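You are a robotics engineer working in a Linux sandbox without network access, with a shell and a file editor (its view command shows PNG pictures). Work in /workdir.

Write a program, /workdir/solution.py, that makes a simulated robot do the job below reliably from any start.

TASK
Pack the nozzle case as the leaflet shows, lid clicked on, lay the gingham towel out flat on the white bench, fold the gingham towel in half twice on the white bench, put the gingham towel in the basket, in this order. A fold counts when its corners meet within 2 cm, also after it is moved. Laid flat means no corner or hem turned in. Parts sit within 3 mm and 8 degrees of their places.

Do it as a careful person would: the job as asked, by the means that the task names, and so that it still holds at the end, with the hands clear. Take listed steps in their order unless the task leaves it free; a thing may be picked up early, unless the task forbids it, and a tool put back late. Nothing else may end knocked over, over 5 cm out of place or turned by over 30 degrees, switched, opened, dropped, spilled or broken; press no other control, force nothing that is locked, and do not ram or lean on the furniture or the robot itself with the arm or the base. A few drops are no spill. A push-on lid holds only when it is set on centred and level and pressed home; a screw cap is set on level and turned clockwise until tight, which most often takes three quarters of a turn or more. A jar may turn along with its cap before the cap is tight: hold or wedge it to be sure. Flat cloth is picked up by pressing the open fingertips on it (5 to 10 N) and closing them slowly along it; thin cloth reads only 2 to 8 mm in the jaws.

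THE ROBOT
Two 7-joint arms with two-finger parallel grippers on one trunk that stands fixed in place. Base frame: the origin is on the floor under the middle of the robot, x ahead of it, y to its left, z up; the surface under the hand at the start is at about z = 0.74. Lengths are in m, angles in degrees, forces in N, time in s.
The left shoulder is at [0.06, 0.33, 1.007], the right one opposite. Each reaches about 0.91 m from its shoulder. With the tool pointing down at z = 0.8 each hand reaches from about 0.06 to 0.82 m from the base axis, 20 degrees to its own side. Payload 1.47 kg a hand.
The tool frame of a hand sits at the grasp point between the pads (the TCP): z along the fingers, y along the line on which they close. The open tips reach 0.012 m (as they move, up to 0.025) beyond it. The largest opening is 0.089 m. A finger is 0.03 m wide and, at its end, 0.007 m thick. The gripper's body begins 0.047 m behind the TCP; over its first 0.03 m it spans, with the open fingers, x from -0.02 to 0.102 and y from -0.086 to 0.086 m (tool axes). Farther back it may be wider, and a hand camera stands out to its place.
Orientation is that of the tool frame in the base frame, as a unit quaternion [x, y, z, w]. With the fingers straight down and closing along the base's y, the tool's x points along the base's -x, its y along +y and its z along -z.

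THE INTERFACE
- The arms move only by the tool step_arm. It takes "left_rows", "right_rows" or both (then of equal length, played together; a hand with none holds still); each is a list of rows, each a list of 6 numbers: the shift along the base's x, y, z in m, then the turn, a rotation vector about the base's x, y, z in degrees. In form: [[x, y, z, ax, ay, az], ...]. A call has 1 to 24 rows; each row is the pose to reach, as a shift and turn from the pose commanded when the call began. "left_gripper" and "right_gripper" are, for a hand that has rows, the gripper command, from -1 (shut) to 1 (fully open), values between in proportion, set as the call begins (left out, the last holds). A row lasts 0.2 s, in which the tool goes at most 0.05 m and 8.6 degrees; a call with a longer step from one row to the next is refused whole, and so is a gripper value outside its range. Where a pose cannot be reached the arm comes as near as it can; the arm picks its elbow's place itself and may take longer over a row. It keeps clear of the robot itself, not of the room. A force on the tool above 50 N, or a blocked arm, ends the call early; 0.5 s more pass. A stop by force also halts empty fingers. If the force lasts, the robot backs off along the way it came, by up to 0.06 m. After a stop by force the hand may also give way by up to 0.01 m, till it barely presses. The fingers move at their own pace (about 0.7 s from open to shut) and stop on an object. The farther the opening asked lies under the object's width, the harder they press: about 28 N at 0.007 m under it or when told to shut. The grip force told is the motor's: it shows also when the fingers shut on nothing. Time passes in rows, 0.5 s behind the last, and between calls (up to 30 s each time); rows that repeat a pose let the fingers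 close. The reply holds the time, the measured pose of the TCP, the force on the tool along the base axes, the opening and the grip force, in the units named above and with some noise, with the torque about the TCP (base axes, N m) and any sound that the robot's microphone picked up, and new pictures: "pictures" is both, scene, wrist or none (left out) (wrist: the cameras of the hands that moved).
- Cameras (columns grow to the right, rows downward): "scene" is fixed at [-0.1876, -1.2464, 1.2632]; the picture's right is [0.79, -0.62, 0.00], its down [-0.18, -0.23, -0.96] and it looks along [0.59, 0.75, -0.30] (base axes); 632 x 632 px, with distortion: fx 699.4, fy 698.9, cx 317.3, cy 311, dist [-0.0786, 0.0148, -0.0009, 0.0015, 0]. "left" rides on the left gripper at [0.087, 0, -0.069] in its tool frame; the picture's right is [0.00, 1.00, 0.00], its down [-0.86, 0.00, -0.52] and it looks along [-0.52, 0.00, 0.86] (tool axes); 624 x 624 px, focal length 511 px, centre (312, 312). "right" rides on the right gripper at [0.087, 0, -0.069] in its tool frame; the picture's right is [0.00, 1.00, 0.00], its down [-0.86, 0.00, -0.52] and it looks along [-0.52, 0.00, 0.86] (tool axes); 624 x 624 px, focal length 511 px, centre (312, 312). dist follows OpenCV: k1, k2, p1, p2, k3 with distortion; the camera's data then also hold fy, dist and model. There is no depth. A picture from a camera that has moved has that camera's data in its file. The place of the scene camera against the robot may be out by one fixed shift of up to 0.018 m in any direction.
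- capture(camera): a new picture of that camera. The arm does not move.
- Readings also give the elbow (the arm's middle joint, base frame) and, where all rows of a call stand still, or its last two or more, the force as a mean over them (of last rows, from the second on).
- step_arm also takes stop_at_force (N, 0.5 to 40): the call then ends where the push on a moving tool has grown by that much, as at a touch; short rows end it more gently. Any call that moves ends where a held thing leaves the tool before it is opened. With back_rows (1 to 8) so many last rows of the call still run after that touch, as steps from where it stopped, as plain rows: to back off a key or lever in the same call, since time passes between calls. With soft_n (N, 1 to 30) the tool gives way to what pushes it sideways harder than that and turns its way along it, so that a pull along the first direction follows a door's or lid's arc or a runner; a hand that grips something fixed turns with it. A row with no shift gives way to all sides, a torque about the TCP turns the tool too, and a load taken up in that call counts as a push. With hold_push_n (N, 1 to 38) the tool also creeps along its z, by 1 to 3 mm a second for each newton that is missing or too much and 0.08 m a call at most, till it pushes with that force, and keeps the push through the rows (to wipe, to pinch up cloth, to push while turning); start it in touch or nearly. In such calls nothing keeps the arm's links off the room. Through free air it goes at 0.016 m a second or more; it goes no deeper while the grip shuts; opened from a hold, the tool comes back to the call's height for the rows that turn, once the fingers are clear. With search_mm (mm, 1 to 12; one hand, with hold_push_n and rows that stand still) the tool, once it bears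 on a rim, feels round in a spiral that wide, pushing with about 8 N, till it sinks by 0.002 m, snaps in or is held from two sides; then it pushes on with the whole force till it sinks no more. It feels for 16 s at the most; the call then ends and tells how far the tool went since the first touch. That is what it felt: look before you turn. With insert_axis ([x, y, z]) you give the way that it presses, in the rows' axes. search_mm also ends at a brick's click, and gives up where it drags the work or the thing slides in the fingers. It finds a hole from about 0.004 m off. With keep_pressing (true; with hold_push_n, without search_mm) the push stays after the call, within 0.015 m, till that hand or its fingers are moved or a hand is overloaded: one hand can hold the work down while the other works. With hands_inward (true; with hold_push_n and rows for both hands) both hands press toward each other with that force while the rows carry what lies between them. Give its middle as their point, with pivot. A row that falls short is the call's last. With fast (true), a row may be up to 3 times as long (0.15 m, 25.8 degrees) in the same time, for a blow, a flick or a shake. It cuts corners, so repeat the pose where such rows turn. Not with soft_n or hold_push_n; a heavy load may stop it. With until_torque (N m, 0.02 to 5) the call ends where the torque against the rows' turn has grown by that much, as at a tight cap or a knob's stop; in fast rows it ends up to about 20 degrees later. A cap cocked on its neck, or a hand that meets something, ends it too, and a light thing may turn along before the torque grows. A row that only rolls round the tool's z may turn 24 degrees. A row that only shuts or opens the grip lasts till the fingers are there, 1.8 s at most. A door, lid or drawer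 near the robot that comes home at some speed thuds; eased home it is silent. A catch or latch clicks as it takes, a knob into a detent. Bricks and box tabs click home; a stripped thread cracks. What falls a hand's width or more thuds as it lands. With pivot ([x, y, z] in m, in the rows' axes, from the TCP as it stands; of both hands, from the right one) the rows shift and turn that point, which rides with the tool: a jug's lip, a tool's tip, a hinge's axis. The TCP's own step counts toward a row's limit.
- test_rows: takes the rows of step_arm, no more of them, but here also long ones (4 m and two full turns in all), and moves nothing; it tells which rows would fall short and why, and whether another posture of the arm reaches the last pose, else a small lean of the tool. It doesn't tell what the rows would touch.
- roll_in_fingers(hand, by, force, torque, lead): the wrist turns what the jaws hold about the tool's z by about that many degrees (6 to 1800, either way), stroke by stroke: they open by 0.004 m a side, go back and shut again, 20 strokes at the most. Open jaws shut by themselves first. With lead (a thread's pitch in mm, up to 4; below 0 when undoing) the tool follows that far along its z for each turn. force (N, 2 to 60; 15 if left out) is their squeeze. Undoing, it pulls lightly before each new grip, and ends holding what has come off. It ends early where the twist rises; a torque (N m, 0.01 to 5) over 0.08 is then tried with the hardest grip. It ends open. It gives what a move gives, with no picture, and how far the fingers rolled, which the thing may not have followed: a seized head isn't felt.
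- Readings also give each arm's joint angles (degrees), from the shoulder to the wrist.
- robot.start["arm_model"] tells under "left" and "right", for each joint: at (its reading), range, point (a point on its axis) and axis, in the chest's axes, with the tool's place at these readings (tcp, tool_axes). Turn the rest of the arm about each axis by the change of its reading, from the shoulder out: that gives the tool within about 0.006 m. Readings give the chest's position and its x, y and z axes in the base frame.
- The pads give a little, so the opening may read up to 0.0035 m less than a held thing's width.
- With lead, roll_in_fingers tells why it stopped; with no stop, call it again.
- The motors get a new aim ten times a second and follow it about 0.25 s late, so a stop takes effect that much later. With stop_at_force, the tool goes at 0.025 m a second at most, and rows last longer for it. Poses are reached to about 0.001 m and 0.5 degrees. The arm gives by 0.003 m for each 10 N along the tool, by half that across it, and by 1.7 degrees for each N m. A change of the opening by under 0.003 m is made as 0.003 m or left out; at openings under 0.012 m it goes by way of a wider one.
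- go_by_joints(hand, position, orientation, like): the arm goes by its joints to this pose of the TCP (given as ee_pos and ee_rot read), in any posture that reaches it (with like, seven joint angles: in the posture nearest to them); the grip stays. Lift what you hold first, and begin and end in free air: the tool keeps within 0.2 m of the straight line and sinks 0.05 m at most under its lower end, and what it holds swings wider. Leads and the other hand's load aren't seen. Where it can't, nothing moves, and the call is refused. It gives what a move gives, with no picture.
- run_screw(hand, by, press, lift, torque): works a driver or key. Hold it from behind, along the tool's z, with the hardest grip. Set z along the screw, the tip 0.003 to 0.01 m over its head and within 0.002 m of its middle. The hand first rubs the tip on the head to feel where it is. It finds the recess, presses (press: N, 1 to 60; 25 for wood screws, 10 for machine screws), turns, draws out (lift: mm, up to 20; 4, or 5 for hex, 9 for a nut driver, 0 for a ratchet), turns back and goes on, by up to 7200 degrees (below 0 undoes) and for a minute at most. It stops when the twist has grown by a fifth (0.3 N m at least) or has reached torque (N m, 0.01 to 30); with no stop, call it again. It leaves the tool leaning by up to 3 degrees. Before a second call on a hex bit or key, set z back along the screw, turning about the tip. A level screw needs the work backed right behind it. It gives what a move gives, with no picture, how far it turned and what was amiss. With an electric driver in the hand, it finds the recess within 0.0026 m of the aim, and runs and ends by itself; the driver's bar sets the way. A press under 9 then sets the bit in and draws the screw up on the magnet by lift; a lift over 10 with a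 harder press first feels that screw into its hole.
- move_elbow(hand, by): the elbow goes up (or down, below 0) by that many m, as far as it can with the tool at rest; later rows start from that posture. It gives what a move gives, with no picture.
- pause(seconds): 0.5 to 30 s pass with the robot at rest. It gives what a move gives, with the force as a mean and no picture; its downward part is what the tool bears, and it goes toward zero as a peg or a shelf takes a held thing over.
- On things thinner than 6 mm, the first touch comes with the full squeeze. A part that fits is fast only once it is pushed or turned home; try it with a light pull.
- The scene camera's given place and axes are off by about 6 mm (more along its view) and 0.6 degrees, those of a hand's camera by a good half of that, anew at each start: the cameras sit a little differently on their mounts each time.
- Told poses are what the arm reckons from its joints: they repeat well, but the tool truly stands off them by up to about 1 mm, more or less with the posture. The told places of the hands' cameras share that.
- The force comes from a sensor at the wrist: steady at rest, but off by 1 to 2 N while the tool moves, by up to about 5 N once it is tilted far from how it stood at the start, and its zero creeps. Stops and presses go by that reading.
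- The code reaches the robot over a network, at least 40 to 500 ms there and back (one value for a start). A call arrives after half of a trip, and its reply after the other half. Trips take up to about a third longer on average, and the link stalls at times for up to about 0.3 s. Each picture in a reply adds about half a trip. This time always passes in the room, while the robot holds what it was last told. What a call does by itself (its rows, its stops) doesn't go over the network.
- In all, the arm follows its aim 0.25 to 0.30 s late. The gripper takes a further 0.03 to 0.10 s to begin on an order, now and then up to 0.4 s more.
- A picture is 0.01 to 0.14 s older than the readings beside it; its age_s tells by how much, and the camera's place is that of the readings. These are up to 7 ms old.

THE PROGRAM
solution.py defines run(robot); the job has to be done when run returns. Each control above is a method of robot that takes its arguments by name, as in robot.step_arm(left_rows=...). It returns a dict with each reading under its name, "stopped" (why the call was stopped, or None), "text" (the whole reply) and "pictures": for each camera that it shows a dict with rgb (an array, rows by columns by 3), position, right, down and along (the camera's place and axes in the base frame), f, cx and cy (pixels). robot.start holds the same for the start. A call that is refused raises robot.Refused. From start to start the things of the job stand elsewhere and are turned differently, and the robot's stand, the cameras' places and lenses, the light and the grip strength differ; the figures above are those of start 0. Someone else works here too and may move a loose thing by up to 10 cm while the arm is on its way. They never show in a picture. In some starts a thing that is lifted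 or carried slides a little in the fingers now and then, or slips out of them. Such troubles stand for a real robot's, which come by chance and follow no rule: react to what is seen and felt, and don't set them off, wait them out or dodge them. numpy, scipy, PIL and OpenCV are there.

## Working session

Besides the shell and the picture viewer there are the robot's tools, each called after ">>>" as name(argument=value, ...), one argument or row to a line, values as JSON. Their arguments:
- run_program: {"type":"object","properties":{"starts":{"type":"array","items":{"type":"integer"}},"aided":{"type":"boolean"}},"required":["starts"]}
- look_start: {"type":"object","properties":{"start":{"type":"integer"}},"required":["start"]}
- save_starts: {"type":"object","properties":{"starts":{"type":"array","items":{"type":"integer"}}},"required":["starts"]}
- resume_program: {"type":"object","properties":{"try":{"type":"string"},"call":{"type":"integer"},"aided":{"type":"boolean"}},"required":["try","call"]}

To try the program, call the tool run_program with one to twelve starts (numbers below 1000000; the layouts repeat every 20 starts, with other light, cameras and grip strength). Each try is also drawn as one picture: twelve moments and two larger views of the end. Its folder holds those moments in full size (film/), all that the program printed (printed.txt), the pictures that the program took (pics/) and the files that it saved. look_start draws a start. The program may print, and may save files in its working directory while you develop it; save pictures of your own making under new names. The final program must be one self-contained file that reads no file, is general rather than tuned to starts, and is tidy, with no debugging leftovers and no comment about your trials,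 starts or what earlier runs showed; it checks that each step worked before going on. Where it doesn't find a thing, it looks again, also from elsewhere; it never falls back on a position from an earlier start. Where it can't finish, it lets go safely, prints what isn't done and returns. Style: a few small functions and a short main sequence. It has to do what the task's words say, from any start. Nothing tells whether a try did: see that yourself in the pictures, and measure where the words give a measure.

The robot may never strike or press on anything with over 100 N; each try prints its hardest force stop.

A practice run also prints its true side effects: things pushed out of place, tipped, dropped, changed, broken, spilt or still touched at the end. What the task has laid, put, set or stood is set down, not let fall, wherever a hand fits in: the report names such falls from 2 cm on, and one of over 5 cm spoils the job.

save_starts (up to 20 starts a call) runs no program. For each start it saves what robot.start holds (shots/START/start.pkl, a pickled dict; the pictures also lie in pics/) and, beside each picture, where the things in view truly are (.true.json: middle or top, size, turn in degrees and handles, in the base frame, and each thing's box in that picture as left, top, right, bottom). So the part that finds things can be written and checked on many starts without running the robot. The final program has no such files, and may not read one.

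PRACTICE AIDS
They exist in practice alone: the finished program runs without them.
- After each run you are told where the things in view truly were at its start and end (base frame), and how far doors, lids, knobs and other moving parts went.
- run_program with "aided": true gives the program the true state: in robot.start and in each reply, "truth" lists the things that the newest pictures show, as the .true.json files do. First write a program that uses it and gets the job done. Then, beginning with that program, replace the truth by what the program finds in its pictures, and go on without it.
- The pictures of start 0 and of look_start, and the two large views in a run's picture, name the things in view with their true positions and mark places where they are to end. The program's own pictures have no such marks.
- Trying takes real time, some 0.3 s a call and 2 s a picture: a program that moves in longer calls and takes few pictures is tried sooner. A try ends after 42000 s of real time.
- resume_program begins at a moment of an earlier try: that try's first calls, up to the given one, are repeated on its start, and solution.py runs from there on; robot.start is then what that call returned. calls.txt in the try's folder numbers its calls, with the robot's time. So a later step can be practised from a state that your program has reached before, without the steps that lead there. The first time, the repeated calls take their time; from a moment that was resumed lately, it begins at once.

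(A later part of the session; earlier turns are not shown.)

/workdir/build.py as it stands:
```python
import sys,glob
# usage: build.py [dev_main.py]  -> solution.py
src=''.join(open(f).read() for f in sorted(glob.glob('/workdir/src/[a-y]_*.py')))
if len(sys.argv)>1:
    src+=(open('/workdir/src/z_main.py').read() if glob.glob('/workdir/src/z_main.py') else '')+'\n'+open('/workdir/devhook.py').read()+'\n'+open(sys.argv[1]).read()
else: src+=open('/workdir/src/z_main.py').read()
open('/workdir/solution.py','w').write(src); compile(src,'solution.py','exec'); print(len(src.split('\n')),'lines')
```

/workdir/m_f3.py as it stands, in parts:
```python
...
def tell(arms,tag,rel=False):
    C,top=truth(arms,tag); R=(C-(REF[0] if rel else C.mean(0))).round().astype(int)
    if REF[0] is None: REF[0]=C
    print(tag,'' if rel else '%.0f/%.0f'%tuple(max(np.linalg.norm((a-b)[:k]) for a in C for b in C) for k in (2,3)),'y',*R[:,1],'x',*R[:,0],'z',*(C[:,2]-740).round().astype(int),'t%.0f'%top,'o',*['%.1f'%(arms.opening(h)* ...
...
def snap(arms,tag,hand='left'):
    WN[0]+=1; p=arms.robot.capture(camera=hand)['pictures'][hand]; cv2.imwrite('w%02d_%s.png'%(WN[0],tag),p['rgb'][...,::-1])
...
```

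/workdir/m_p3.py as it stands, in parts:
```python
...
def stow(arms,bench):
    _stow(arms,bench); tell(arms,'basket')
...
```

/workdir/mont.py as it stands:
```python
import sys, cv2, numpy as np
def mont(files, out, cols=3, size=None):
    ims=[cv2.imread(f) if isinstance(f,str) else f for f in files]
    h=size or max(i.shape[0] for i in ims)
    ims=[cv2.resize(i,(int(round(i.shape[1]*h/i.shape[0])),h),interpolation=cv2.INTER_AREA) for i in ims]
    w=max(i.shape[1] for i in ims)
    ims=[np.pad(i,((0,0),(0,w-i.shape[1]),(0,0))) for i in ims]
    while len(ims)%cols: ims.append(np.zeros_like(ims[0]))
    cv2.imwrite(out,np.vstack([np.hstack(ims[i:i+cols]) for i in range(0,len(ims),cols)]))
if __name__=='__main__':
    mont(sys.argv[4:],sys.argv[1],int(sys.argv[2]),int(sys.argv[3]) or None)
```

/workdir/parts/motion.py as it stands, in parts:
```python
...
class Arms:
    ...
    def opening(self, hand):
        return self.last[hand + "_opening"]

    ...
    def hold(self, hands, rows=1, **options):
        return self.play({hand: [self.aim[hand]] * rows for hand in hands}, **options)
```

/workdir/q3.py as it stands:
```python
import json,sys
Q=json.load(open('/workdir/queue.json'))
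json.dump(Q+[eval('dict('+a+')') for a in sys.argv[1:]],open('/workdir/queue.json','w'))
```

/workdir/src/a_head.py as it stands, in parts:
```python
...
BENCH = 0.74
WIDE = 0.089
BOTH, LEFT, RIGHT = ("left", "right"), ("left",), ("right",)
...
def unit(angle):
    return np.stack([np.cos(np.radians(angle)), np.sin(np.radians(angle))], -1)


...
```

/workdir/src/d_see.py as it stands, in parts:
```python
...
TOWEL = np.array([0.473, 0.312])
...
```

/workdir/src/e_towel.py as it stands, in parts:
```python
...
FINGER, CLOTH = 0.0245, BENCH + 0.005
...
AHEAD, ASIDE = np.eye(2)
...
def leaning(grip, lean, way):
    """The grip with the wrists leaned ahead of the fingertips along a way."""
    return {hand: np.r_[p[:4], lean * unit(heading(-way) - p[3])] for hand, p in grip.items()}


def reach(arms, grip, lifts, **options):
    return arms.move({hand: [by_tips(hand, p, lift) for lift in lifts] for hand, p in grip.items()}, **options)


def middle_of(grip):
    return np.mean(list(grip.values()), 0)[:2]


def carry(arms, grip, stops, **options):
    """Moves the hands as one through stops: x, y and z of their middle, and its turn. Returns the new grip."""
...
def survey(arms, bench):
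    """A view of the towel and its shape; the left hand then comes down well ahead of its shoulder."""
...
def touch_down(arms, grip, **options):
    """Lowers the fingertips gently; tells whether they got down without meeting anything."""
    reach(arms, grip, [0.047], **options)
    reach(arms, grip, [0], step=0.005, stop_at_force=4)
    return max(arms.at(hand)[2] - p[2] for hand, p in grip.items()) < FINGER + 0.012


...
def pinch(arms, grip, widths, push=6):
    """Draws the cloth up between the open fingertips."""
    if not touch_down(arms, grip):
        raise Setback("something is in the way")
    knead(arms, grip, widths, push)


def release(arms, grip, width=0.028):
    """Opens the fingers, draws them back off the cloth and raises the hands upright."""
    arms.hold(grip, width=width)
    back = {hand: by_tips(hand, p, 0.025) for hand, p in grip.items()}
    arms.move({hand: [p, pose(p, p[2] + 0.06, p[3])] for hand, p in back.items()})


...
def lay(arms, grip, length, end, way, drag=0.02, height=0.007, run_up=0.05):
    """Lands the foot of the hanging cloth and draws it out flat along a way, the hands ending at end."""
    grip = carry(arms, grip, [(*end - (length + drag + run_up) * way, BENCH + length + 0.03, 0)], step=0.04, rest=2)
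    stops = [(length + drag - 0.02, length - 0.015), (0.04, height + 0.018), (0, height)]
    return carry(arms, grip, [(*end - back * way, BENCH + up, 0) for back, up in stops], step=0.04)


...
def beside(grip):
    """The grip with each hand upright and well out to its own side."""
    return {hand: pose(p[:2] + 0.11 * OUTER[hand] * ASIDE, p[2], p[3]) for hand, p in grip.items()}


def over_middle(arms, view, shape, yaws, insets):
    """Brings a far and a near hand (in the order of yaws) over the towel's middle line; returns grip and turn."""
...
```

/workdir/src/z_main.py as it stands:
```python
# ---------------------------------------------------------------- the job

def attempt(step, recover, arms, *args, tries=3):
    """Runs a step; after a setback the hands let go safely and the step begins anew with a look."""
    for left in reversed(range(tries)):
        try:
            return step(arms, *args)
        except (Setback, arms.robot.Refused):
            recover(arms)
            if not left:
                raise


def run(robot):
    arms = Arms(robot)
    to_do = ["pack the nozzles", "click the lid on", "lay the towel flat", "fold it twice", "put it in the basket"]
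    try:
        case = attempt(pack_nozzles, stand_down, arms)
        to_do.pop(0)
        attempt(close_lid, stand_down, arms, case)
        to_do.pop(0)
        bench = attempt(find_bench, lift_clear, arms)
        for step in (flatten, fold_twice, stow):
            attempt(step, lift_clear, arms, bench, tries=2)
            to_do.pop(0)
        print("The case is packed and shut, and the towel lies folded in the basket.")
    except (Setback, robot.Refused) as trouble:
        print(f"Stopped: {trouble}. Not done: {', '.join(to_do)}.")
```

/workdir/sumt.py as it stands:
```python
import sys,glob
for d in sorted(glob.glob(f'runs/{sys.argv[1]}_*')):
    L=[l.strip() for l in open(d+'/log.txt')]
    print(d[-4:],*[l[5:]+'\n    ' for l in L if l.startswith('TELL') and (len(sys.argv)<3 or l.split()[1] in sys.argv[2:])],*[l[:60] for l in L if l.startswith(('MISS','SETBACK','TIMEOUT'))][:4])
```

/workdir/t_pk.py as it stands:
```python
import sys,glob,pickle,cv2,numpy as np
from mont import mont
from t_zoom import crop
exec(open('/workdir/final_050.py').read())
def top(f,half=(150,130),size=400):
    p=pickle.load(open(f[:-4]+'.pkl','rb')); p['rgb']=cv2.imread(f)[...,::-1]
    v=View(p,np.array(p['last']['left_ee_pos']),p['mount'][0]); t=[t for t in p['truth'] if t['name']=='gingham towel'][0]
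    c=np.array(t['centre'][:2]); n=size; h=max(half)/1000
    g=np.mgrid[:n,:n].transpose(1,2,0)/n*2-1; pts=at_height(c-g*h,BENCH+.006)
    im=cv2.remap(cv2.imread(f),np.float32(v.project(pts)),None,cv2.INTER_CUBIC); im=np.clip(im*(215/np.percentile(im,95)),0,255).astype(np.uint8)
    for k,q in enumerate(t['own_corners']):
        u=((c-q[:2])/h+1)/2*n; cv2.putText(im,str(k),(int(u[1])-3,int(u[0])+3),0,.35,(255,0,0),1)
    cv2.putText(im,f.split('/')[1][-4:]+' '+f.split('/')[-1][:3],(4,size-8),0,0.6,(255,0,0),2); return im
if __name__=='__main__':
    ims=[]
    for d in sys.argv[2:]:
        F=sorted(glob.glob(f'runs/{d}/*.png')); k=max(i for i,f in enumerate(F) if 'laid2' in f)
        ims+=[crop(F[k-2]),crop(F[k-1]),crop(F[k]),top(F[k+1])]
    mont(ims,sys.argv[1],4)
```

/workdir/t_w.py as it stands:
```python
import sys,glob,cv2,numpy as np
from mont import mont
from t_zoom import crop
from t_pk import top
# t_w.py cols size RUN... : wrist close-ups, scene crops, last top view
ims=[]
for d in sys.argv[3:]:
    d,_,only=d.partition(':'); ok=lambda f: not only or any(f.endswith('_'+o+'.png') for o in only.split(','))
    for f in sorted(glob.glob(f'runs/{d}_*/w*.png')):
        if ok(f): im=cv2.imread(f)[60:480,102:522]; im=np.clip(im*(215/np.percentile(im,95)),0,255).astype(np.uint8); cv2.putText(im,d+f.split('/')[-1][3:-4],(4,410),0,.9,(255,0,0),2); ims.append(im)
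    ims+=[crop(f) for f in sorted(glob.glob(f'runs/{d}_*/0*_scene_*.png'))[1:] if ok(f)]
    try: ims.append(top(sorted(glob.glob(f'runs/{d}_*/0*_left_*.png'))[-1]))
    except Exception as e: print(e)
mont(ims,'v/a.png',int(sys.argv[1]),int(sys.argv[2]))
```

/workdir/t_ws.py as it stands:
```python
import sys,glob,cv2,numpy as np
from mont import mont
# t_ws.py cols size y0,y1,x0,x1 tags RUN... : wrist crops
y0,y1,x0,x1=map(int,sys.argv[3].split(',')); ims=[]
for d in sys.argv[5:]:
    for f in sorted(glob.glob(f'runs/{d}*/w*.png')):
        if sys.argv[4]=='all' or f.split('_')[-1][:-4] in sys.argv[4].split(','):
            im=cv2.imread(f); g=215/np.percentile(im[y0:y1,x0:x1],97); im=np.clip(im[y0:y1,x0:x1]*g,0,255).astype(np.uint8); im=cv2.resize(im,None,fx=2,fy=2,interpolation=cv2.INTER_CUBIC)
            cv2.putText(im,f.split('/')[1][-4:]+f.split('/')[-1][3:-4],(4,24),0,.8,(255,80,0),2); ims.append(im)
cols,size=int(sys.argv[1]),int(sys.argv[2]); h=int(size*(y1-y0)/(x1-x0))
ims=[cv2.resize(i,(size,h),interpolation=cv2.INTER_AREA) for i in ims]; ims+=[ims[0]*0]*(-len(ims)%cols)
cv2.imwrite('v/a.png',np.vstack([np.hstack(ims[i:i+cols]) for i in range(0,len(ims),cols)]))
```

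View /workdir/v/a.png

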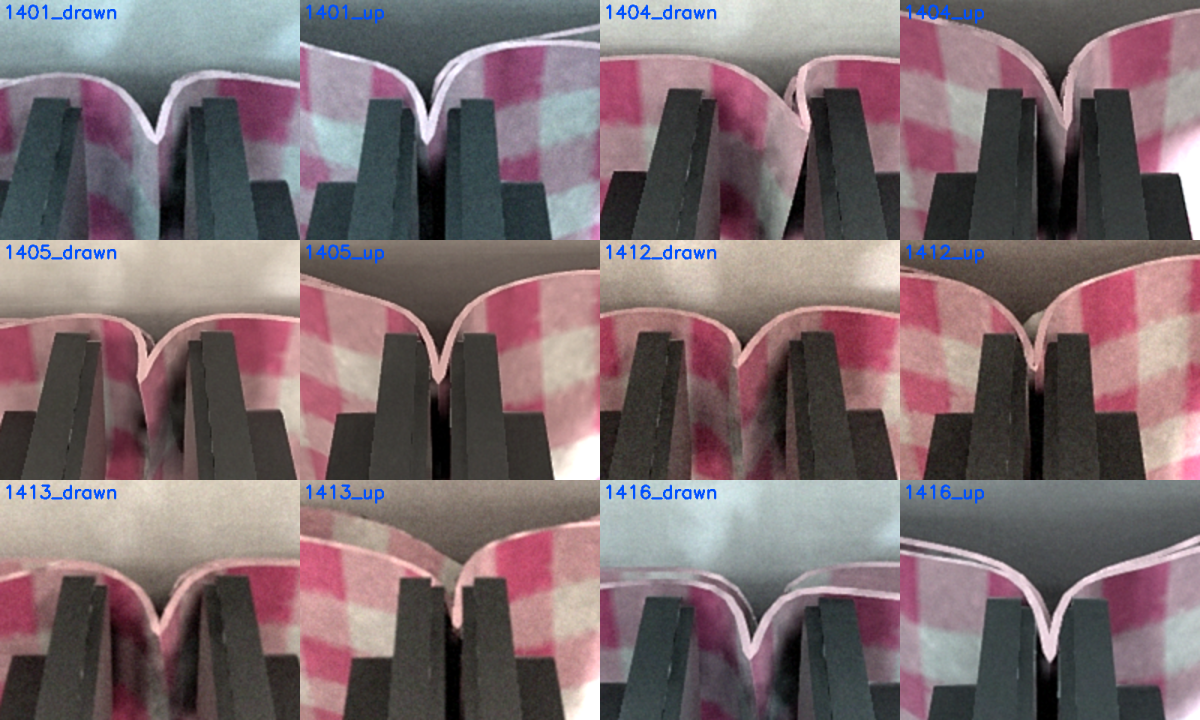

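```bash
cd /workdir && cat runs/065_start1312/printed.txt | head -12; cat runs/067_start1312/printed.txt | head -30; ls runs/065_start1312 runs/067_start1312 | grep '^w' | tr '\n' ' '; python3 t_ws.py 4 300 280,480,152,472 all 065
```

```text
{'bench': [0.35, 0.0115, 0.255], 'w': 0.074, 'widths': [0.062, 0.05, 0.038, 0.026, 0.015], 'short': 0.034}
once 315/315 y 156 158 -157 -157 x 4 3 -5 -3 z 2 1 1 7 t12 o 88.8 88.8
off 2.7 0.2 in -28
drawn  y -31 -29 26 27 x 2 3 3 1 z 3 1 1 7 t30 o 14.9 15.1
shut  y -30 -24 33 34 x -4 -3 3 0 z 3 1 1 8 t32 o 4.1 8.1
hang 22/37 y 7 5 0 -12 x 9 -5 -2 -2 z 35 1 30 34 t187 o 4.1 7.3
laid 30/30 y 6 16 -14 -9 x 8 -4 -3 -2 z 6 1 3 12 t26 o 20.0 19.7
{'bench': [0.35, 0.0115, 0.255], 'trials': [{'k': 0}, {'k': 3, 'push': 20}, {'k': -3, 'ins': 0.016}, {'k': 6, 'ins': 0.06}, {'k': -6, 'push': 3}, {'k': 2, 'w': 0.036}, {'k': -2, 'widths': [0.025]}, {'k': 5, 'ins': 0.016, 'push': 20}, {'k': -5, 'ins': 0.006}, {'k': 0, 'push': 20}, {'k': -4, 'pitch': -8, 'ins': 0.02}, {'k': 4, 'pitch': 8, 'ins': 0.02}]}
once 315/315 y 156 158 -157 -157 x 4 3 -5 -3 z 2 1 1 7 t12 o 88.8 88.8
0 {'k': 0} off 0.8 outer 17 inner 17 o25 z2.2
1 {'k': 3, 'push': 20} off 0.6 outer 16 inner 15 o26 z1.9
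SETBACK stopped in row 1 (right hand): the held thing left the tool; the commanded pose is now the measured one
w01_open.png w02_63.png w03_49.png w04_38.png w05_26.png w06_15.png w07_shut.png w08_up.png w09_hang.png w01_0.png w02_1.png 
```

View /workdir/v/a.png

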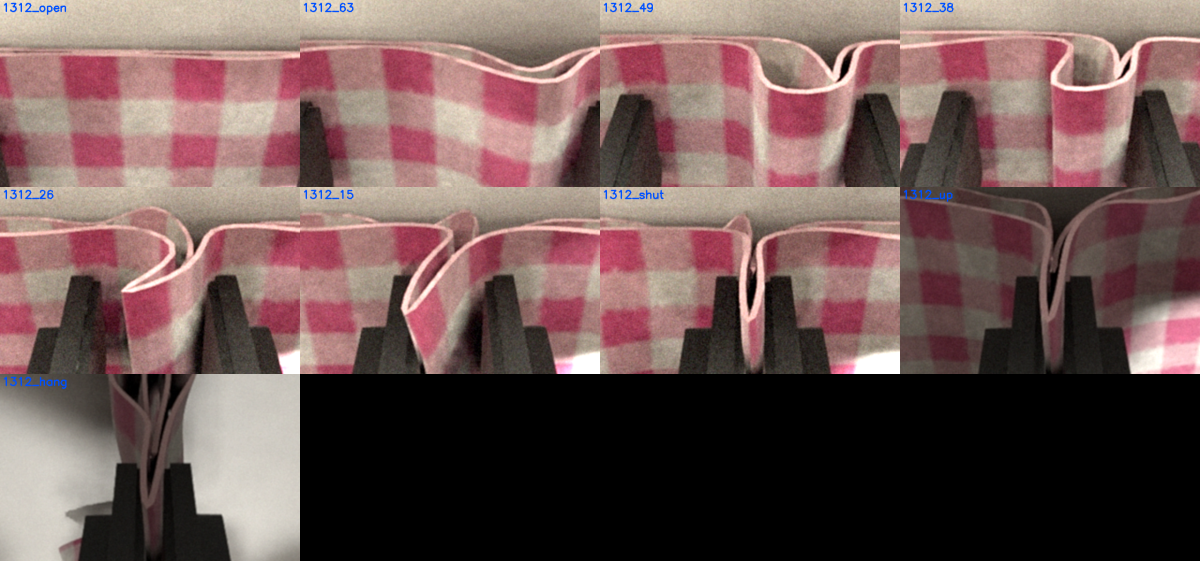

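```bash
cd /workdir
cat f2var.py; for r in 054 055 056 057 058 059; do cat runs/${r}_*/printed.txt | cut -c1-200; done
```

```text
N=[0]
def snap(arms,tag):
    N[0]+=1; p=arms.robot.capture(camera='left')['pictures']['left']; cv2.imwrite('w%02d_%s.png'%(N[0],tag),p['rgb'][...,::-1])
def shut(arms,grip,widths,push=8,ease=True,see=False):
    arms.hold(grip, rows=3, hold_push_n=push)
    for w in widths:
        if see: snap(arms,'%.0f'%(arms.opening('left')*1000))
        arms.hold(grip, rows=1, hold_push_n=push, width=w)
    if see: snap(arms,'%.0f'%(arms.opening('left')*1000))
    if ease: arms.hold(grip,rows=4,hold_push_n=2); arms.hold(grip,rows=2,width=0)
    if see: snap(arms,'shut')
def fold2(arms,bench,view,shape,v):
    length=TOWEL[1]/2-0.02; see=v.get('see')
    grip,turn=over_middle(arms,view,shape,{"left":0 if see else 180,"right":360 if see else 180},v.get('insets',(0.03,0.011)))
    grip={h:p+[0,v.get('off',0)/1000,0,0,0,0] for h,p in grip.items()}
    touch_down(arms,grip); shut(arms,grip,(.035,.026,.017),see=see)
    tell(arms,'pinched')
    for up in (.01,.02,.05,.09):
        reach(arms,grip,[up],step=0.02); tell(arms,'up%.0f'%(up*1000)); snap(arms,'up')
    grip=carry(arms,grip,[(*middle_of(grip),BENCH+length+0.035,-turn)],step=0.035,rest=2); tell(arms,'hang'); snap(arms,'hang')
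{}
pinched 280/280 y 137 139 -136 -141 x 4 -2 0 -2 z 10 9 1 8 o 4.3 2.3
hang 30/32 y 0 8 4 -14 x 3 -16 8 5 z 31 22 37 32 o 4.0 2.3
fold2 33/33 y 2 2 -1 -4 x 8 -23 10 6 z 2 1 5 15 o 20.0 20.3
{'seed': 0.01}
seeded 316/316 y 156 157 -155 -159 x 6 -1 -2 -4 z 8 8 1 12 o 42.8 2.3
pinched 283/283 y 139 141 -138 -142 x 5 -2 -1 -2 z 9 9 1 14 o 2.9 2.3
hang 179/179 y 4 86 -81 -9 x 55 -83 -19 46 z 30 16 2 29 o 2.9 2.3
fold2 232/232 y -10 74 -53 -10 x 77 -139 -14 77 z 5 1 1 7 o 19.6 20.3
{'seed': 0.025}
seeded 316/316 y 156 157 -154 -159 x 6 -2 -1 -3 z 8 8 1 12 o 42.8 2.3
pinched 284/284 y 139 142 -138 -142 x 5 -3 -1 -1 z 9 9 1 13 o 2.9 2.3
hang 186/186 y 9 89 -91 -7 x 61 -80 -35 55 z 30 16 2 30 o 2.9 2.3
fold2 246/246 y -17 70 -36 -17 x 82 -148 -15 80 z 4 1 3 7 o 19.6 20.3
{'seed': 0.025, 'w': 0.072, 'deeper': 0.015}
seeded 315/315 y 156 157 -154 -158 x 6 -2 -2 -3 z 9 9 1 12 o 72.0 2.3
pinched 253/253 y 121 127 -123 -126 x 4 -4 1 0 z 8 9 1 13 o 4.0 2.3
hang 56/60 y 13 21 -1 -33 x 8 -10 0 2 z 39 23 40 46 o 4.0 2.3
fold2 29/33 y 0 -4 2 1 x 4 -20 8 8 z 2 1 5 16 o 20.3 20.3
{'see': 1}
pinched 317/317 y 154 158 -154 -159 x 7 -2 -2 -2 z 9 9 1 12 o 0.0 0.0
up10 317/317 y 154 158 -154 -159 x 7 -2 -2 -2 z 9 9 1 12 o 0.0 0.0
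up20 317/317 y 154 158 -154 -159 x 7 -2 -2 -2 z 9 9 1 12 o 0.0 0.0
up50 317/317 y 154 158 -154 -159 x 7 -2 -2 -2 z 9 9 1 12 o 0.0 0.0
up90 317/317 y 154 158 -154 -159 x 7 -2 -2 -2 z 9 9 1 12 o 0.0 0.0
SETBACK stopped in row 3 (left hand): the force on the tool passed its limit at 51 N (the readings are from after the stop) (hand on the other arm); the commanded pose is now the measured one
{'see': 1}
pinched 282/282 y 139 141 -138 -141 x 1 -4 2 1 z 11 11 1 9 o 4.0 2.3
up10 282/282 y 138 141 -137 -141 x -3 -9 7 6 z 9 9 1 10 o 4.0 2.3
up20 278/278 y 132 140 -134 -138 x 0 -12 6 6 z 8 10 1 10 o 4.0 2.3
up50 247/247 y 115 124 -118 -122 x 0 -14 8 6 z 7 12 1 10 o 4.0 2.3
up90 183/183 y 83 92 -84 -90 x 2 -12 6 4 z 6 12 1 9 o 4.0 2.3
hang 46/49 y 7 14 6 -27 x 5 -17 7 4 z 31 15 38 33 o 4.0 2.3
```

```bash
cd /workdir && cat > f3var.py <<'E'
def experiment(arms,bench,v):
    view,shape=survey(arms,bench); tell(arms,'once')
    d=v.get('d',.05); length=TOWEL[1]/2-v.get('short',0.03)
    grip,turn=over_middle(arms,view,shape,{"left":180,"right":360},(d,0.011))
    near={'right':grip['right'].copy()}; far={'left':grip['left'].copy()}
    arms.hold(LEFT,width=v.get('w',WIDE))
    pinch(arms,near,(.031,.018,0),8); tell(arms,'near')
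    L=.225; p0=near['right'].copy()
    for h in v.get('hs',(.05,.09,.13)):
        near['right'][:3]=np.r_[p0[:2]+(L-np.sqrt(L*L-h*h)-v.get('pull',0)*h)*unit(turn),CLOTH+h]
        reach(arms,near,[0],step=.02); tell(arms,'h%.0f'%(h*1000)); snap(arms,'h%.0f'%(h*1000))
    if v.get('look'): return
E
python3 build.py m_f3.py && echo '[]' > queue.json && python3 q3.py "bench=(.35,.0115,.255),look=1,hs=(.05,.09,.13,.17)"
```

```text
1155 lines
```

>>> resume_program(
  try="060_start1312",
  call=319,
  aided=true,
)

```text
start 1312: the program ran to its end; ended at 544 s after 24 calls; force stops 0; side effects: nz towel is still touched; picture: runs/072_start1312/film.png
truly, at the start (base frame, m): nozzle case middle [0.605, -0.347, 0.76], turned -91.0 degrees; large piping nozzle middle [0.521, -0.281, 0.764], turned -91.0 degrees; large piping nozzle middle [0.455, -0.323, 0.764], turned -91.0 degrees; large piping nozzle middle [0.52, -0.367, 0.764], turned -91.0 degrees; large piping nozzle middle [0.454, -0.409, 0.764], turned -91.0 degrees; small piping nozzle middle [0.456, -0.28, 0.759], turned -91.0 degrees; small piping nozzle middle [0.52, -0.324, 0.759], turned -91.0 degrees; small piping nozzle middle [0.455, -0.366, 0.759], turned -91.0 degrees; small piping nozzle middle [0.519, -0.41, 0.759], turned -91.0 degrees; nozzle case lid middle [0.69, -0.348, 0.769], turned -91.0 degrees; gingham towel middle [0.554, -0.027, 0.762], its own corners [[0.541, -0.003, 0.741], [0.623, -0.15, 0.745], [0.474, -0.132, 0.741], [0.517, 0.143, 0.761]], 21% lying open; white bench top [0.696, -0.005, 0.74], turned -90.0 degrees; basket top [0.534, 0.402, 0.745], turned -83.0 degrees; draining tray middle [0.565, -0.346, 0.744], turned -91.0 degrees
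truly, at the end (base frame, m): nozzle case middle [0.612, -0.346, 0.76], turned -92.0 degrees; large piping nozzle middle [0.625, -0.291, 0.776], turned -92.0 degrees; large piping nozzle middle [0.623, -0.366, 0.776], turned -89.0 degrees; large piping nozzle middle [0.624, -0.327, 0.776], turned -90.0 degrees; large piping nozzle middle [0.622, -0.401, 0.776], turned -89.0 degrees; small piping nozzle middle [0.597, -0.364, 0.771], turned -89.0 degrees; small piping nozzle middle [0.598, -0.327, 0.771], turned -89.0 degrees; small piping nozzle middle [0.596, -0.4, 0.771], turned -100.0 degrees; small piping nozzle middle [0.6, -0.29, 0.771], turned -91.0 degrees; nozzle case lid middle [0.612, -0.346, 0.776], turned -92.0 degrees; gingham towel middle [0.494, -0.004, 0.77], its own corners [[0.578, 0.139, 0.742], [0.577, 0.142, 0.741], [0.564, -0.154, 0.741], [0.565, -0.154, 0.746]], 34% lying open; white bench top [0.696, -0.005, 0.74], turned -90.0 degrees; nozzle leaflet middle [0.863, -0.004, 0.873], turned -85.0 degrees; draining tray middle [0.562, -0.346, 0.744], turned -91.0 degrees; basket middle [0.534, 0.402, 0.762], turned -83.0 degrees
{'bench': [0.35, 0.0115, 0.255], 'look': 1, 'hs': [0.05, 0.09, 0.13, 0.17]}
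once 315/315 y 156 158 -157 -157 x 4 3 -5 -3 z 2 1 1 7 t12 o 88.8 88.8
near 315/315 y 156 158 -157 -157 x 6 5 -6 -5 z 2 1 1 6 t26 o 88.8 3.2
h50 312/312 y 154 156 -155 -156 x 3 2 -4 -2 z 2 1 1 6 t66 o 88.8 3.2
h90 303/303 y 149 152 -151 -151 x 5 3 -5 -4 z 2 1 1 6 t109 o 88.8 3.2
SETBACK a pose was out of reach
```

```bash
cd /workdir && cat t_zoom.py | head -30; python3 t_w.py 4 300 072; tail -3 runs/072_start1312/log.txt | cut -c1-250
```

```text
import sys,glob,pickle,cv2,numpy as np
from mont import mont
# out cols files... : crop scene pictures around the towel
def crop(f,size=400):
    p=pickle.load(open(f[:-4]+'.pkl','rb')); im=cv2.imread(f)
    t=[t for t in p['truth'] or [] if t['name']=='gingham towel']
    P=np.array(t[0]['own_corners']+[p['last'][h+'_ee_pos'] for h in ('left','right') if p['last'][h+'_opening']<0.02])
    q=(P-p['position'])@np.array([p['right'],p['down'],p['along']]).T; q=p['f']*q[:,:2]/q[:,2:]+[p['cx'],p['cy']]
    c=(q.max(0)+q.min(0))/2; h=(q.max(0)-q.min(0)).max()/2+22; s=size/(2*h)
    im=cv2.warpAffine(im,np.array([[s,0,size/2-s*c[0]],[0,s,size/2-s*c[1]]]),(size,size),flags=cv2.INTER_CUBIC)
    im=np.clip(im*(215/np.percentile(im,95)),0,255).astype(np.uint8)
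    cv2.putText(im,f.split('/')[1][-3:]+' '+f.split('_')[-1][:-4],(4,size-8),0,0.6,(255,0,0),2); return im
if __name__=='__main__': mont([crop(f) for f in sys.argv[3:]],sys.argv[1],int(sys.argv[2]))
    541.2 r[0.4095, -0.0072, 0.8146]y360 F[0.1, 0.0, 0.3] o3.2 e[0.15, -0.24, 1.28]   
    542.8 r[0.4256, -0.0064, 0.8597]y360 F[0.1, 0.5, -0.5] o3.2 e[0.14, -0.25, 1.28]   
    544.1 r[0.4323, -0.0063, 0.8725]y360 F[0.1, 0.4, -0.3] o3.2 e[0.14, -0.26, 1.28]   
```

View /workdir/v/a.png

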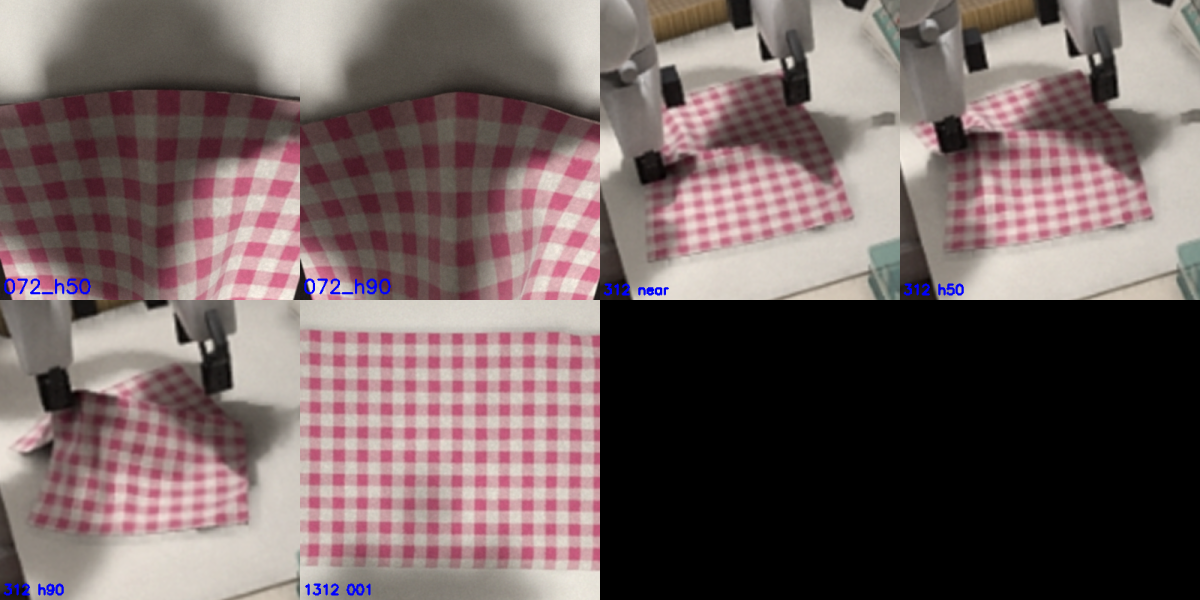

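```bash
cd /workdir && cat > f3var.py <<'E'
def experiment(arms,bench,v):
    view,shape=survey(arms,bench); tell(arms,'once')
    d=v.get('d',.04); length=TOWEL[1]/2-v.get('short',0.034)
    grip,turn=over_middle(arms,view,shape,{"left":180,"right":360},(d,0.011))
    near={'right':grip['right'].copy()}; far={'left':grip['left'].copy()}
    arms.hold(LEFT,width=v.get('w',.07))
    pinch(arms,near,(.031,.018,0),8)
    L=.225; p0=near['right'].copy(); h=v.get('h',.09)
    near['right'][:3]=np.r_[p0[:2]+(L-np.sqrt(L*L-h*h)-v.get('pull',0))*unit(turn),CLOTH+h]
    reach(arms,near,[0],step=.02); tell(arms,'tent')
    far['left'][1]+=v.get('off',0)/1000
    touch_down(arms,far); push=v.get('push',6)
    if push: arms.hold(far,rows=3,hold_push_n=push)
    tell(arms,'down',True); snap(arms,'open')
    for w in v.get('widths',(.056,.042,.028,.014)):
        if push: arms.hold(far,hold_push_n=push,width=w)
        else: reach(arms,far,[-.001],width=w)
        snap(arms,'%.0f'%(arms.opening('left')*1000))
    if push: arms.hold(far,rows=4,hold_push_n=2)
    arms.hold(far,rows=2,width=0); tell(arms,'shut',True); snap(arms,'shut')
    mid=middle_of(grip)
    grip={k:p+[0,0,h+.01,0,0,0] for k,p in grip.items()}; reach(arms,grip,[0],step=.025)
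    grip=carry(arms,grip,[(*mid,BENCH+length+0.035,-turn)],step=0.035,rest=2); tell(arms,'hang'); snap(arms,'hang')
    end=np.array([bench.front+0.19,bench.middle-bench.half+length+0.08])
    grip=lay(arms,leaning(grip,v.get('lean',45),ASIDE),length,end,ASIDE,drag=0.04,height=v.get('height',0.012),run_up=0.025)
    release(arms,grip,0.02); reach(arms,beside(grip),[0.12]); tell(arms,'laid')
    if v.get('stow'): stow(arms,bench); tell(arms,'basket')
    else: survey(arms,bench)
E
python3 build.py m_f3.py && python3 q3.py "bench=(.35,.0115,.255)"
```

```text
1155 lines
```

>>> resume_program(
  try="060_start1312",
  call=319,
  aided=true,
)

```text
start 1312: the program ran to its end; ended at 583 s after 49 calls; force stops 0; side effects: none; picture: runs/073_start1312/film.png
truly, at the start (base frame, m): nozzle case middle [0.605, -0.347, 0.76], turned -91.0 degrees; large piping nozzle middle [0.521, -0.281, 0.764], turned -91.0 degrees; large piping nozzle middle [0.455, -0.323, 0.764], turned -91.0 degrees; large piping nozzle middle [0.52, -0.367, 0.764], turned -91.0 degrees; large piping nozzle middle [0.454, -0.409, 0.764], turned -91.0 degrees; small piping nozzle middle [0.456, -0.28, 0.759], turned -91.0 degrees; small piping nozzle middle [0.52, -0.324, 0.759], turned -91.0 degrees; small piping nozzle middle [0.455, -0.366, 0.759], turned -91.0 degrees; small piping nozzle middle [0.519, -0.41, 0.759], turned -91.0 degrees; nozzle case lid middle [0.69, -0.348, 0.769], turned -91.0 degrees; gingham towel middle [0.554, -0.027, 0.762], its own corners [[0.541, -0.003, 0.741], [0.623, -0.15, 0.745], [0.474, -0.132, 0.741], [0.517, 0.143, 0.761]], 21% lying open; white bench top [0.696, -0.005, 0.74], turned -90.0 degrees; basket top [0.534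, 0.402, 0.745], turned -83.0 degrees; draining tray middle [0.565, -0.346, 0.744], turned -91.0 degrees
truly, at the end (base frame, m): nozzle case middle [0.612, -0.346, 0.76], turned -92.0 degrees; large piping nozzle middle [0.625, -0.291, 0.776], turned -92.0 degrees; large piping nozzle middle [0.623, -0.366, 0.776], turned -89.0 degrees; large piping nozzle middle [0.624, -0.327, 0.776], turned -90.0 degrees; large piping nozzle middle [0.622, -0.401, 0.776], turned -89.0 degrees; small piping nozzle middle [0.597, -0.364, 0.771], turned -89.0 degrees; small piping nozzle middle [0.598, -0.327, 0.771], turned -89.0 degrees; small piping nozzle middle [0.596, -0.4, 0.771], turned -100.0 degrees; small piping nozzle middle [0.6, -0.29, 0.771], turned -91.0 degrees; nozzle case lid middle [0.612, -0.346, 0.776], turned -92.0 degrees; gingham towel middle [0.56, -0.089, 0.746], its own corners [[0.687, -0.137, 0.742], [0.664, -0.158, 0.741], [0.672, -0.168, 0.742], [0.671, -0.159, 0.745]], 26% lying open; white bench top [0.696, -0.005, 0.74], turned -90.0 degrees; basket top [0.534, 0.402, 0.745], turned -83.0 degrees; draining tray middle [0.562, -0.346, 0.744], turned -91.0 degrees; basket middle [0.534, 0.402, 0.762], turned -83.0 degrees; nozzle leaflet middle [0.863, -0.004, 0.873], turned -85.0 degrees
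{'bench': [0.35, 0.0115, 0.255]}
once 315/315 y 156 158 -157 -157 x 4 3 -5 -3 z 2 1 1 7 t12 o 88.8 88.8
tent 307/307 y 152 154 -153 -153 x 4 2 -3 -2 z 2 1 1 6 t102 o 70.5 2.7
down  y -4 -4 4 4 x -39 -40 -37 -38 z 2 1 1 6 t102 o 70.5 2.7
shut  y -42 -39 38 42 x -24 -26 -26 -27 z 2 1 1 8 t102 o 4.1 2.7
hang 21/29 y -7 7 6 -7 x 9 -6 0 -3 z 54 34 32 41 t194 o 4.1 2.7
laid 34/34 y 18 -2 -12 -4 x 14 -10 -2 -2 z 2 1 2 5 t26 o 20.0 19.7
```

```bash
cd /workdir && python3 t_ws.py 4 300 260,480,152,472 all 073 && cp v/a.png v/b.png && python3 t_w.py 4 300 073:down,hang,laid && python3 -c "
import cv2,numpy as np
a,b=cv2.imread('v/a.png'),cv2.imread('v/b.png'); cv2.imwrite('v/a.png',np.vstack([b,a[:300]]))"
```

```text
(no output)
```

View /workdir/v/a.png

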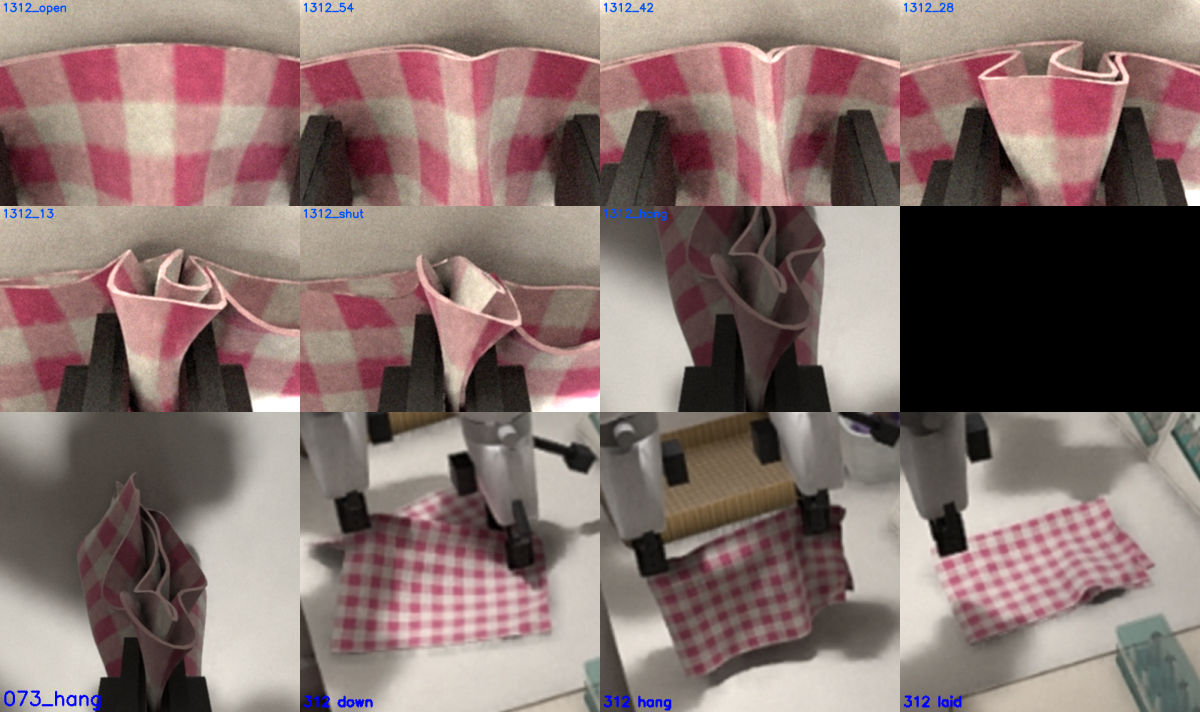

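```bash
cd /workdir
cat > f3var.py <<'E'
def experiment(arms,bench,v):
    view,shape=survey(arms,bench); tell(arms,'once')
    d=v.get('d',.014); length=TOWEL[1]/2-v.get('short',0.034)
    grip,turn=over_middle(arms,view,shape,{"left":180,"right":360},(d,0.011))
    near={'right':grip['right'].copy()}; far={'left':grip['left'].copy()}
    arms.hold(LEFT,width=v.get('w',.062))
    pinch(arms,near,(.031,.018,0),8)
    L=.225; p0=near['right'].copy(); h=v.get('h',.09)
    def tent(h,low=0):
        near['right'][:3]=np.r_[p0[:2]+(L-np.sqrt(L*L-(h-low)**2)-v.get('pull',0))*unit(turn),CLOTH+h]
        reach(arms,near,[0],step=.02)
    tent(h); tell(arms,'tent')
    far['left'][1]+=v.get('off',0)/1000
    touch_down(arms,far); push=v.get('push',10)
    arms.hold(far,rows=3,hold_push_n=push)
    tell(arms,'down',True); snap(arms,'open')
    for w in v.get('widths',(.050,.038,.026,(.035,.025),.014)):
        if isinstance(w,list) or isinstance(w,tuple): tent(*w); snap(arms,'near'); continue
        arms.hold(far,hold_push_n=push,width=w)
        snap(arms,'%.0f'%(arms.opening('left')*1000))
    arms.hold(far,rows=4,hold_push_n=2)
    arms.hold(far,rows=2,width=0); tell(arms,'shut',True); snap(arms,'shut')
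    mid=middle_of(grip); grip['right'][2]+=.016
    grip=carry(arms,grip,[(*mid,BENCH+length+0.043,-turn)],step=0.035,rest=2); tell(arms,'hang'); snap(arms,'hang')
    end=np.array([bench.front+0.19,bench.middle-bench.half+length+0.08])
    grip['right'][2]-=.016
    grip=lay(arms,leaning(grip,v.get('lean',45),ASIDE),length+.008,end,ASIDE,drag=0.04,height=v.get('height',0.012),run_up=0.025)
    release(arms,grip,0.02); reach(arms,beside(grip),[0.12]); tell(arms,'laid')
    if v.get('stow'): stow(arms,bench); tell(arms,'basket')
    else: survey(arms,bench)
E
cat > t_wb.sh <<'E'
# t_wb.sh RUN : wrist strip + scene crops
python3 t_ws.py 4 300 260,480,152,472 all $1 && cp v/a.png v/b.png && python3 t_w.py 4 300 $1:${2:-down,hang,laid} && python3 -c "
import cv2,numpy as np
a,b=cv2.imread('v/a.png'),cv2.imread('v/b.png'); cv2.imwrite('v/a.png',np.vstack([b,a[-300:]]))"
E
python3 build.py m_f3.py && python3 q3.py "bench=(.35,.0115,.255)"
```

```text
1155 lines
```

>>> resume_program(
  try="060_start1312",
  call=319,
  aided=true,
)

```text
start 1312: the program ran to its end; ended at 581 s after 50 calls; force stops 0; side effects: none; picture: runs/074_start1312/film.png
truly, at the start (base frame, m): nozzle case middle [0.605, -0.347, 0.76], turned -91.0 degrees; large piping nozzle middle [0.521, -0.281, 0.764], turned -91.0 degrees; large piping nozzle middle [0.455, -0.323, 0.764], turned -91.0 degrees; large piping nozzle middle [0.52, -0.367, 0.764], turned -91.0 degrees; large piping nozzle middle [0.454, -0.409, 0.764], turned -91.0 degrees; small piping nozzle middle [0.456, -0.28, 0.759], turned -91.0 degrees; small piping nozzle middle [0.52, -0.324, 0.759], turned -91.0 degrees; small piping nozzle middle [0.455, -0.366, 0.759], turned -91.0 degrees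; small piping nozzle middle [0.519, -0.41, 0.759], turned -91.0 degrees; nozzle case lid middle [0.69, -0.348, 0.769], turned -91.0 degrees; gingham towel middle [0.554, -0.027, 0.762], its own corners [[0.541, -0.003, 0.741], [0.623, -0.15, 0.745], [0.474, -0.132, 0.741], [0.517, 0.143, 0.761]], 21% lying open; white bench top [0.696, -0.005, 0.74], turned -90.0 degrees; basket top [0.534, 0.402, 0.745], turned -83.0 degrees; draining tray middle [0.565, -0.346, 0.744], turned -91.0 degrees
truly, at the end (base frame, m): nozzle case middle [0.612, -0.346, 0.76], turned -92.0 degrees; large piping nozzle middle [0.625, -0.291, 0.776], turned -92.0 degrees; large piping nozzle middle [0.623, -0.366, 0.776], turned -89.0 degrees; large piping nozzle middle [0.624, -0.327, 0.776], turned -90.0 degrees; large piping nozzle middle [0.622, -0.401, 0.776], turned -89.0 degrees; small piping nozzle middle [0.597, -0.364, 0.771], turned -89.0 degrees; small piping nozzle middle [0.598, -0.327, 0.771], turned -89.0 degrees; small piping nozzle middle [0.596, -0.4, 0.771], turned -100.0 degrees; small piping nozzle middle [0.6, -0.29, 0.771], turned -91.0 degrees; nozzle case lid middle [0.612, -0.346, 0.776], turned -92.0 degrees; gingham towel middle [0.498, -0.123, 0.75], its own corners [[0.666, -0.164, 0.742], [0.453, -0.059, 0.741], [0.543, -0.196, 0.741], [0.659, -0.167, 0.746]], 31% lying open; white bench top [0.696, -0.005, 0.74], turned -90.0 degrees; basket top [0.534, 0.402, 0.745], turned -83.0 degrees; draining tray middle [0.562, -0.346, 0.744], turned -91.0 degrees; basket middle [0.534, 0.402, 0.762], turned -83.0 degrees; nozzle leaflet middle [0.863, -0.004, 0.873], turned -85.0 degrees
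{'bench': [0.35, 0.0115, 0.255]}
once 315/315 y 156 158 -157 -157 x 4 3 -5 -3 z 2 1 1 7 t12 o 88.8 88.8
tent 306/306 y 152 154 -152 -152 x 4 3 -3 -3 z 2 1 1 7 t103 o 61.6 2.4
down  y -6 -5 4 4 x -40 -40 -39 -40 z 2 1 1 6 t103 o 62.4 2.4
shut  y -29 -26 23 25 x -23 -25 -24 -24 z 2 1 1 7 t53 o 11.1 2.4
hang 190/190 y 6 96 -92 -10 x 60 -67 -44 52 z 30 1 1 19 t187 o 10.8 2.4
laid 237/237 y -18 88 -50 -20 x 86 -127 -37 79 z 2 1 1 6 t51 o 20.0 20.0
```

```bash
cd /workdir && sh t_wb.sh 074 down,shut,laid
```

```text
(no output)
```

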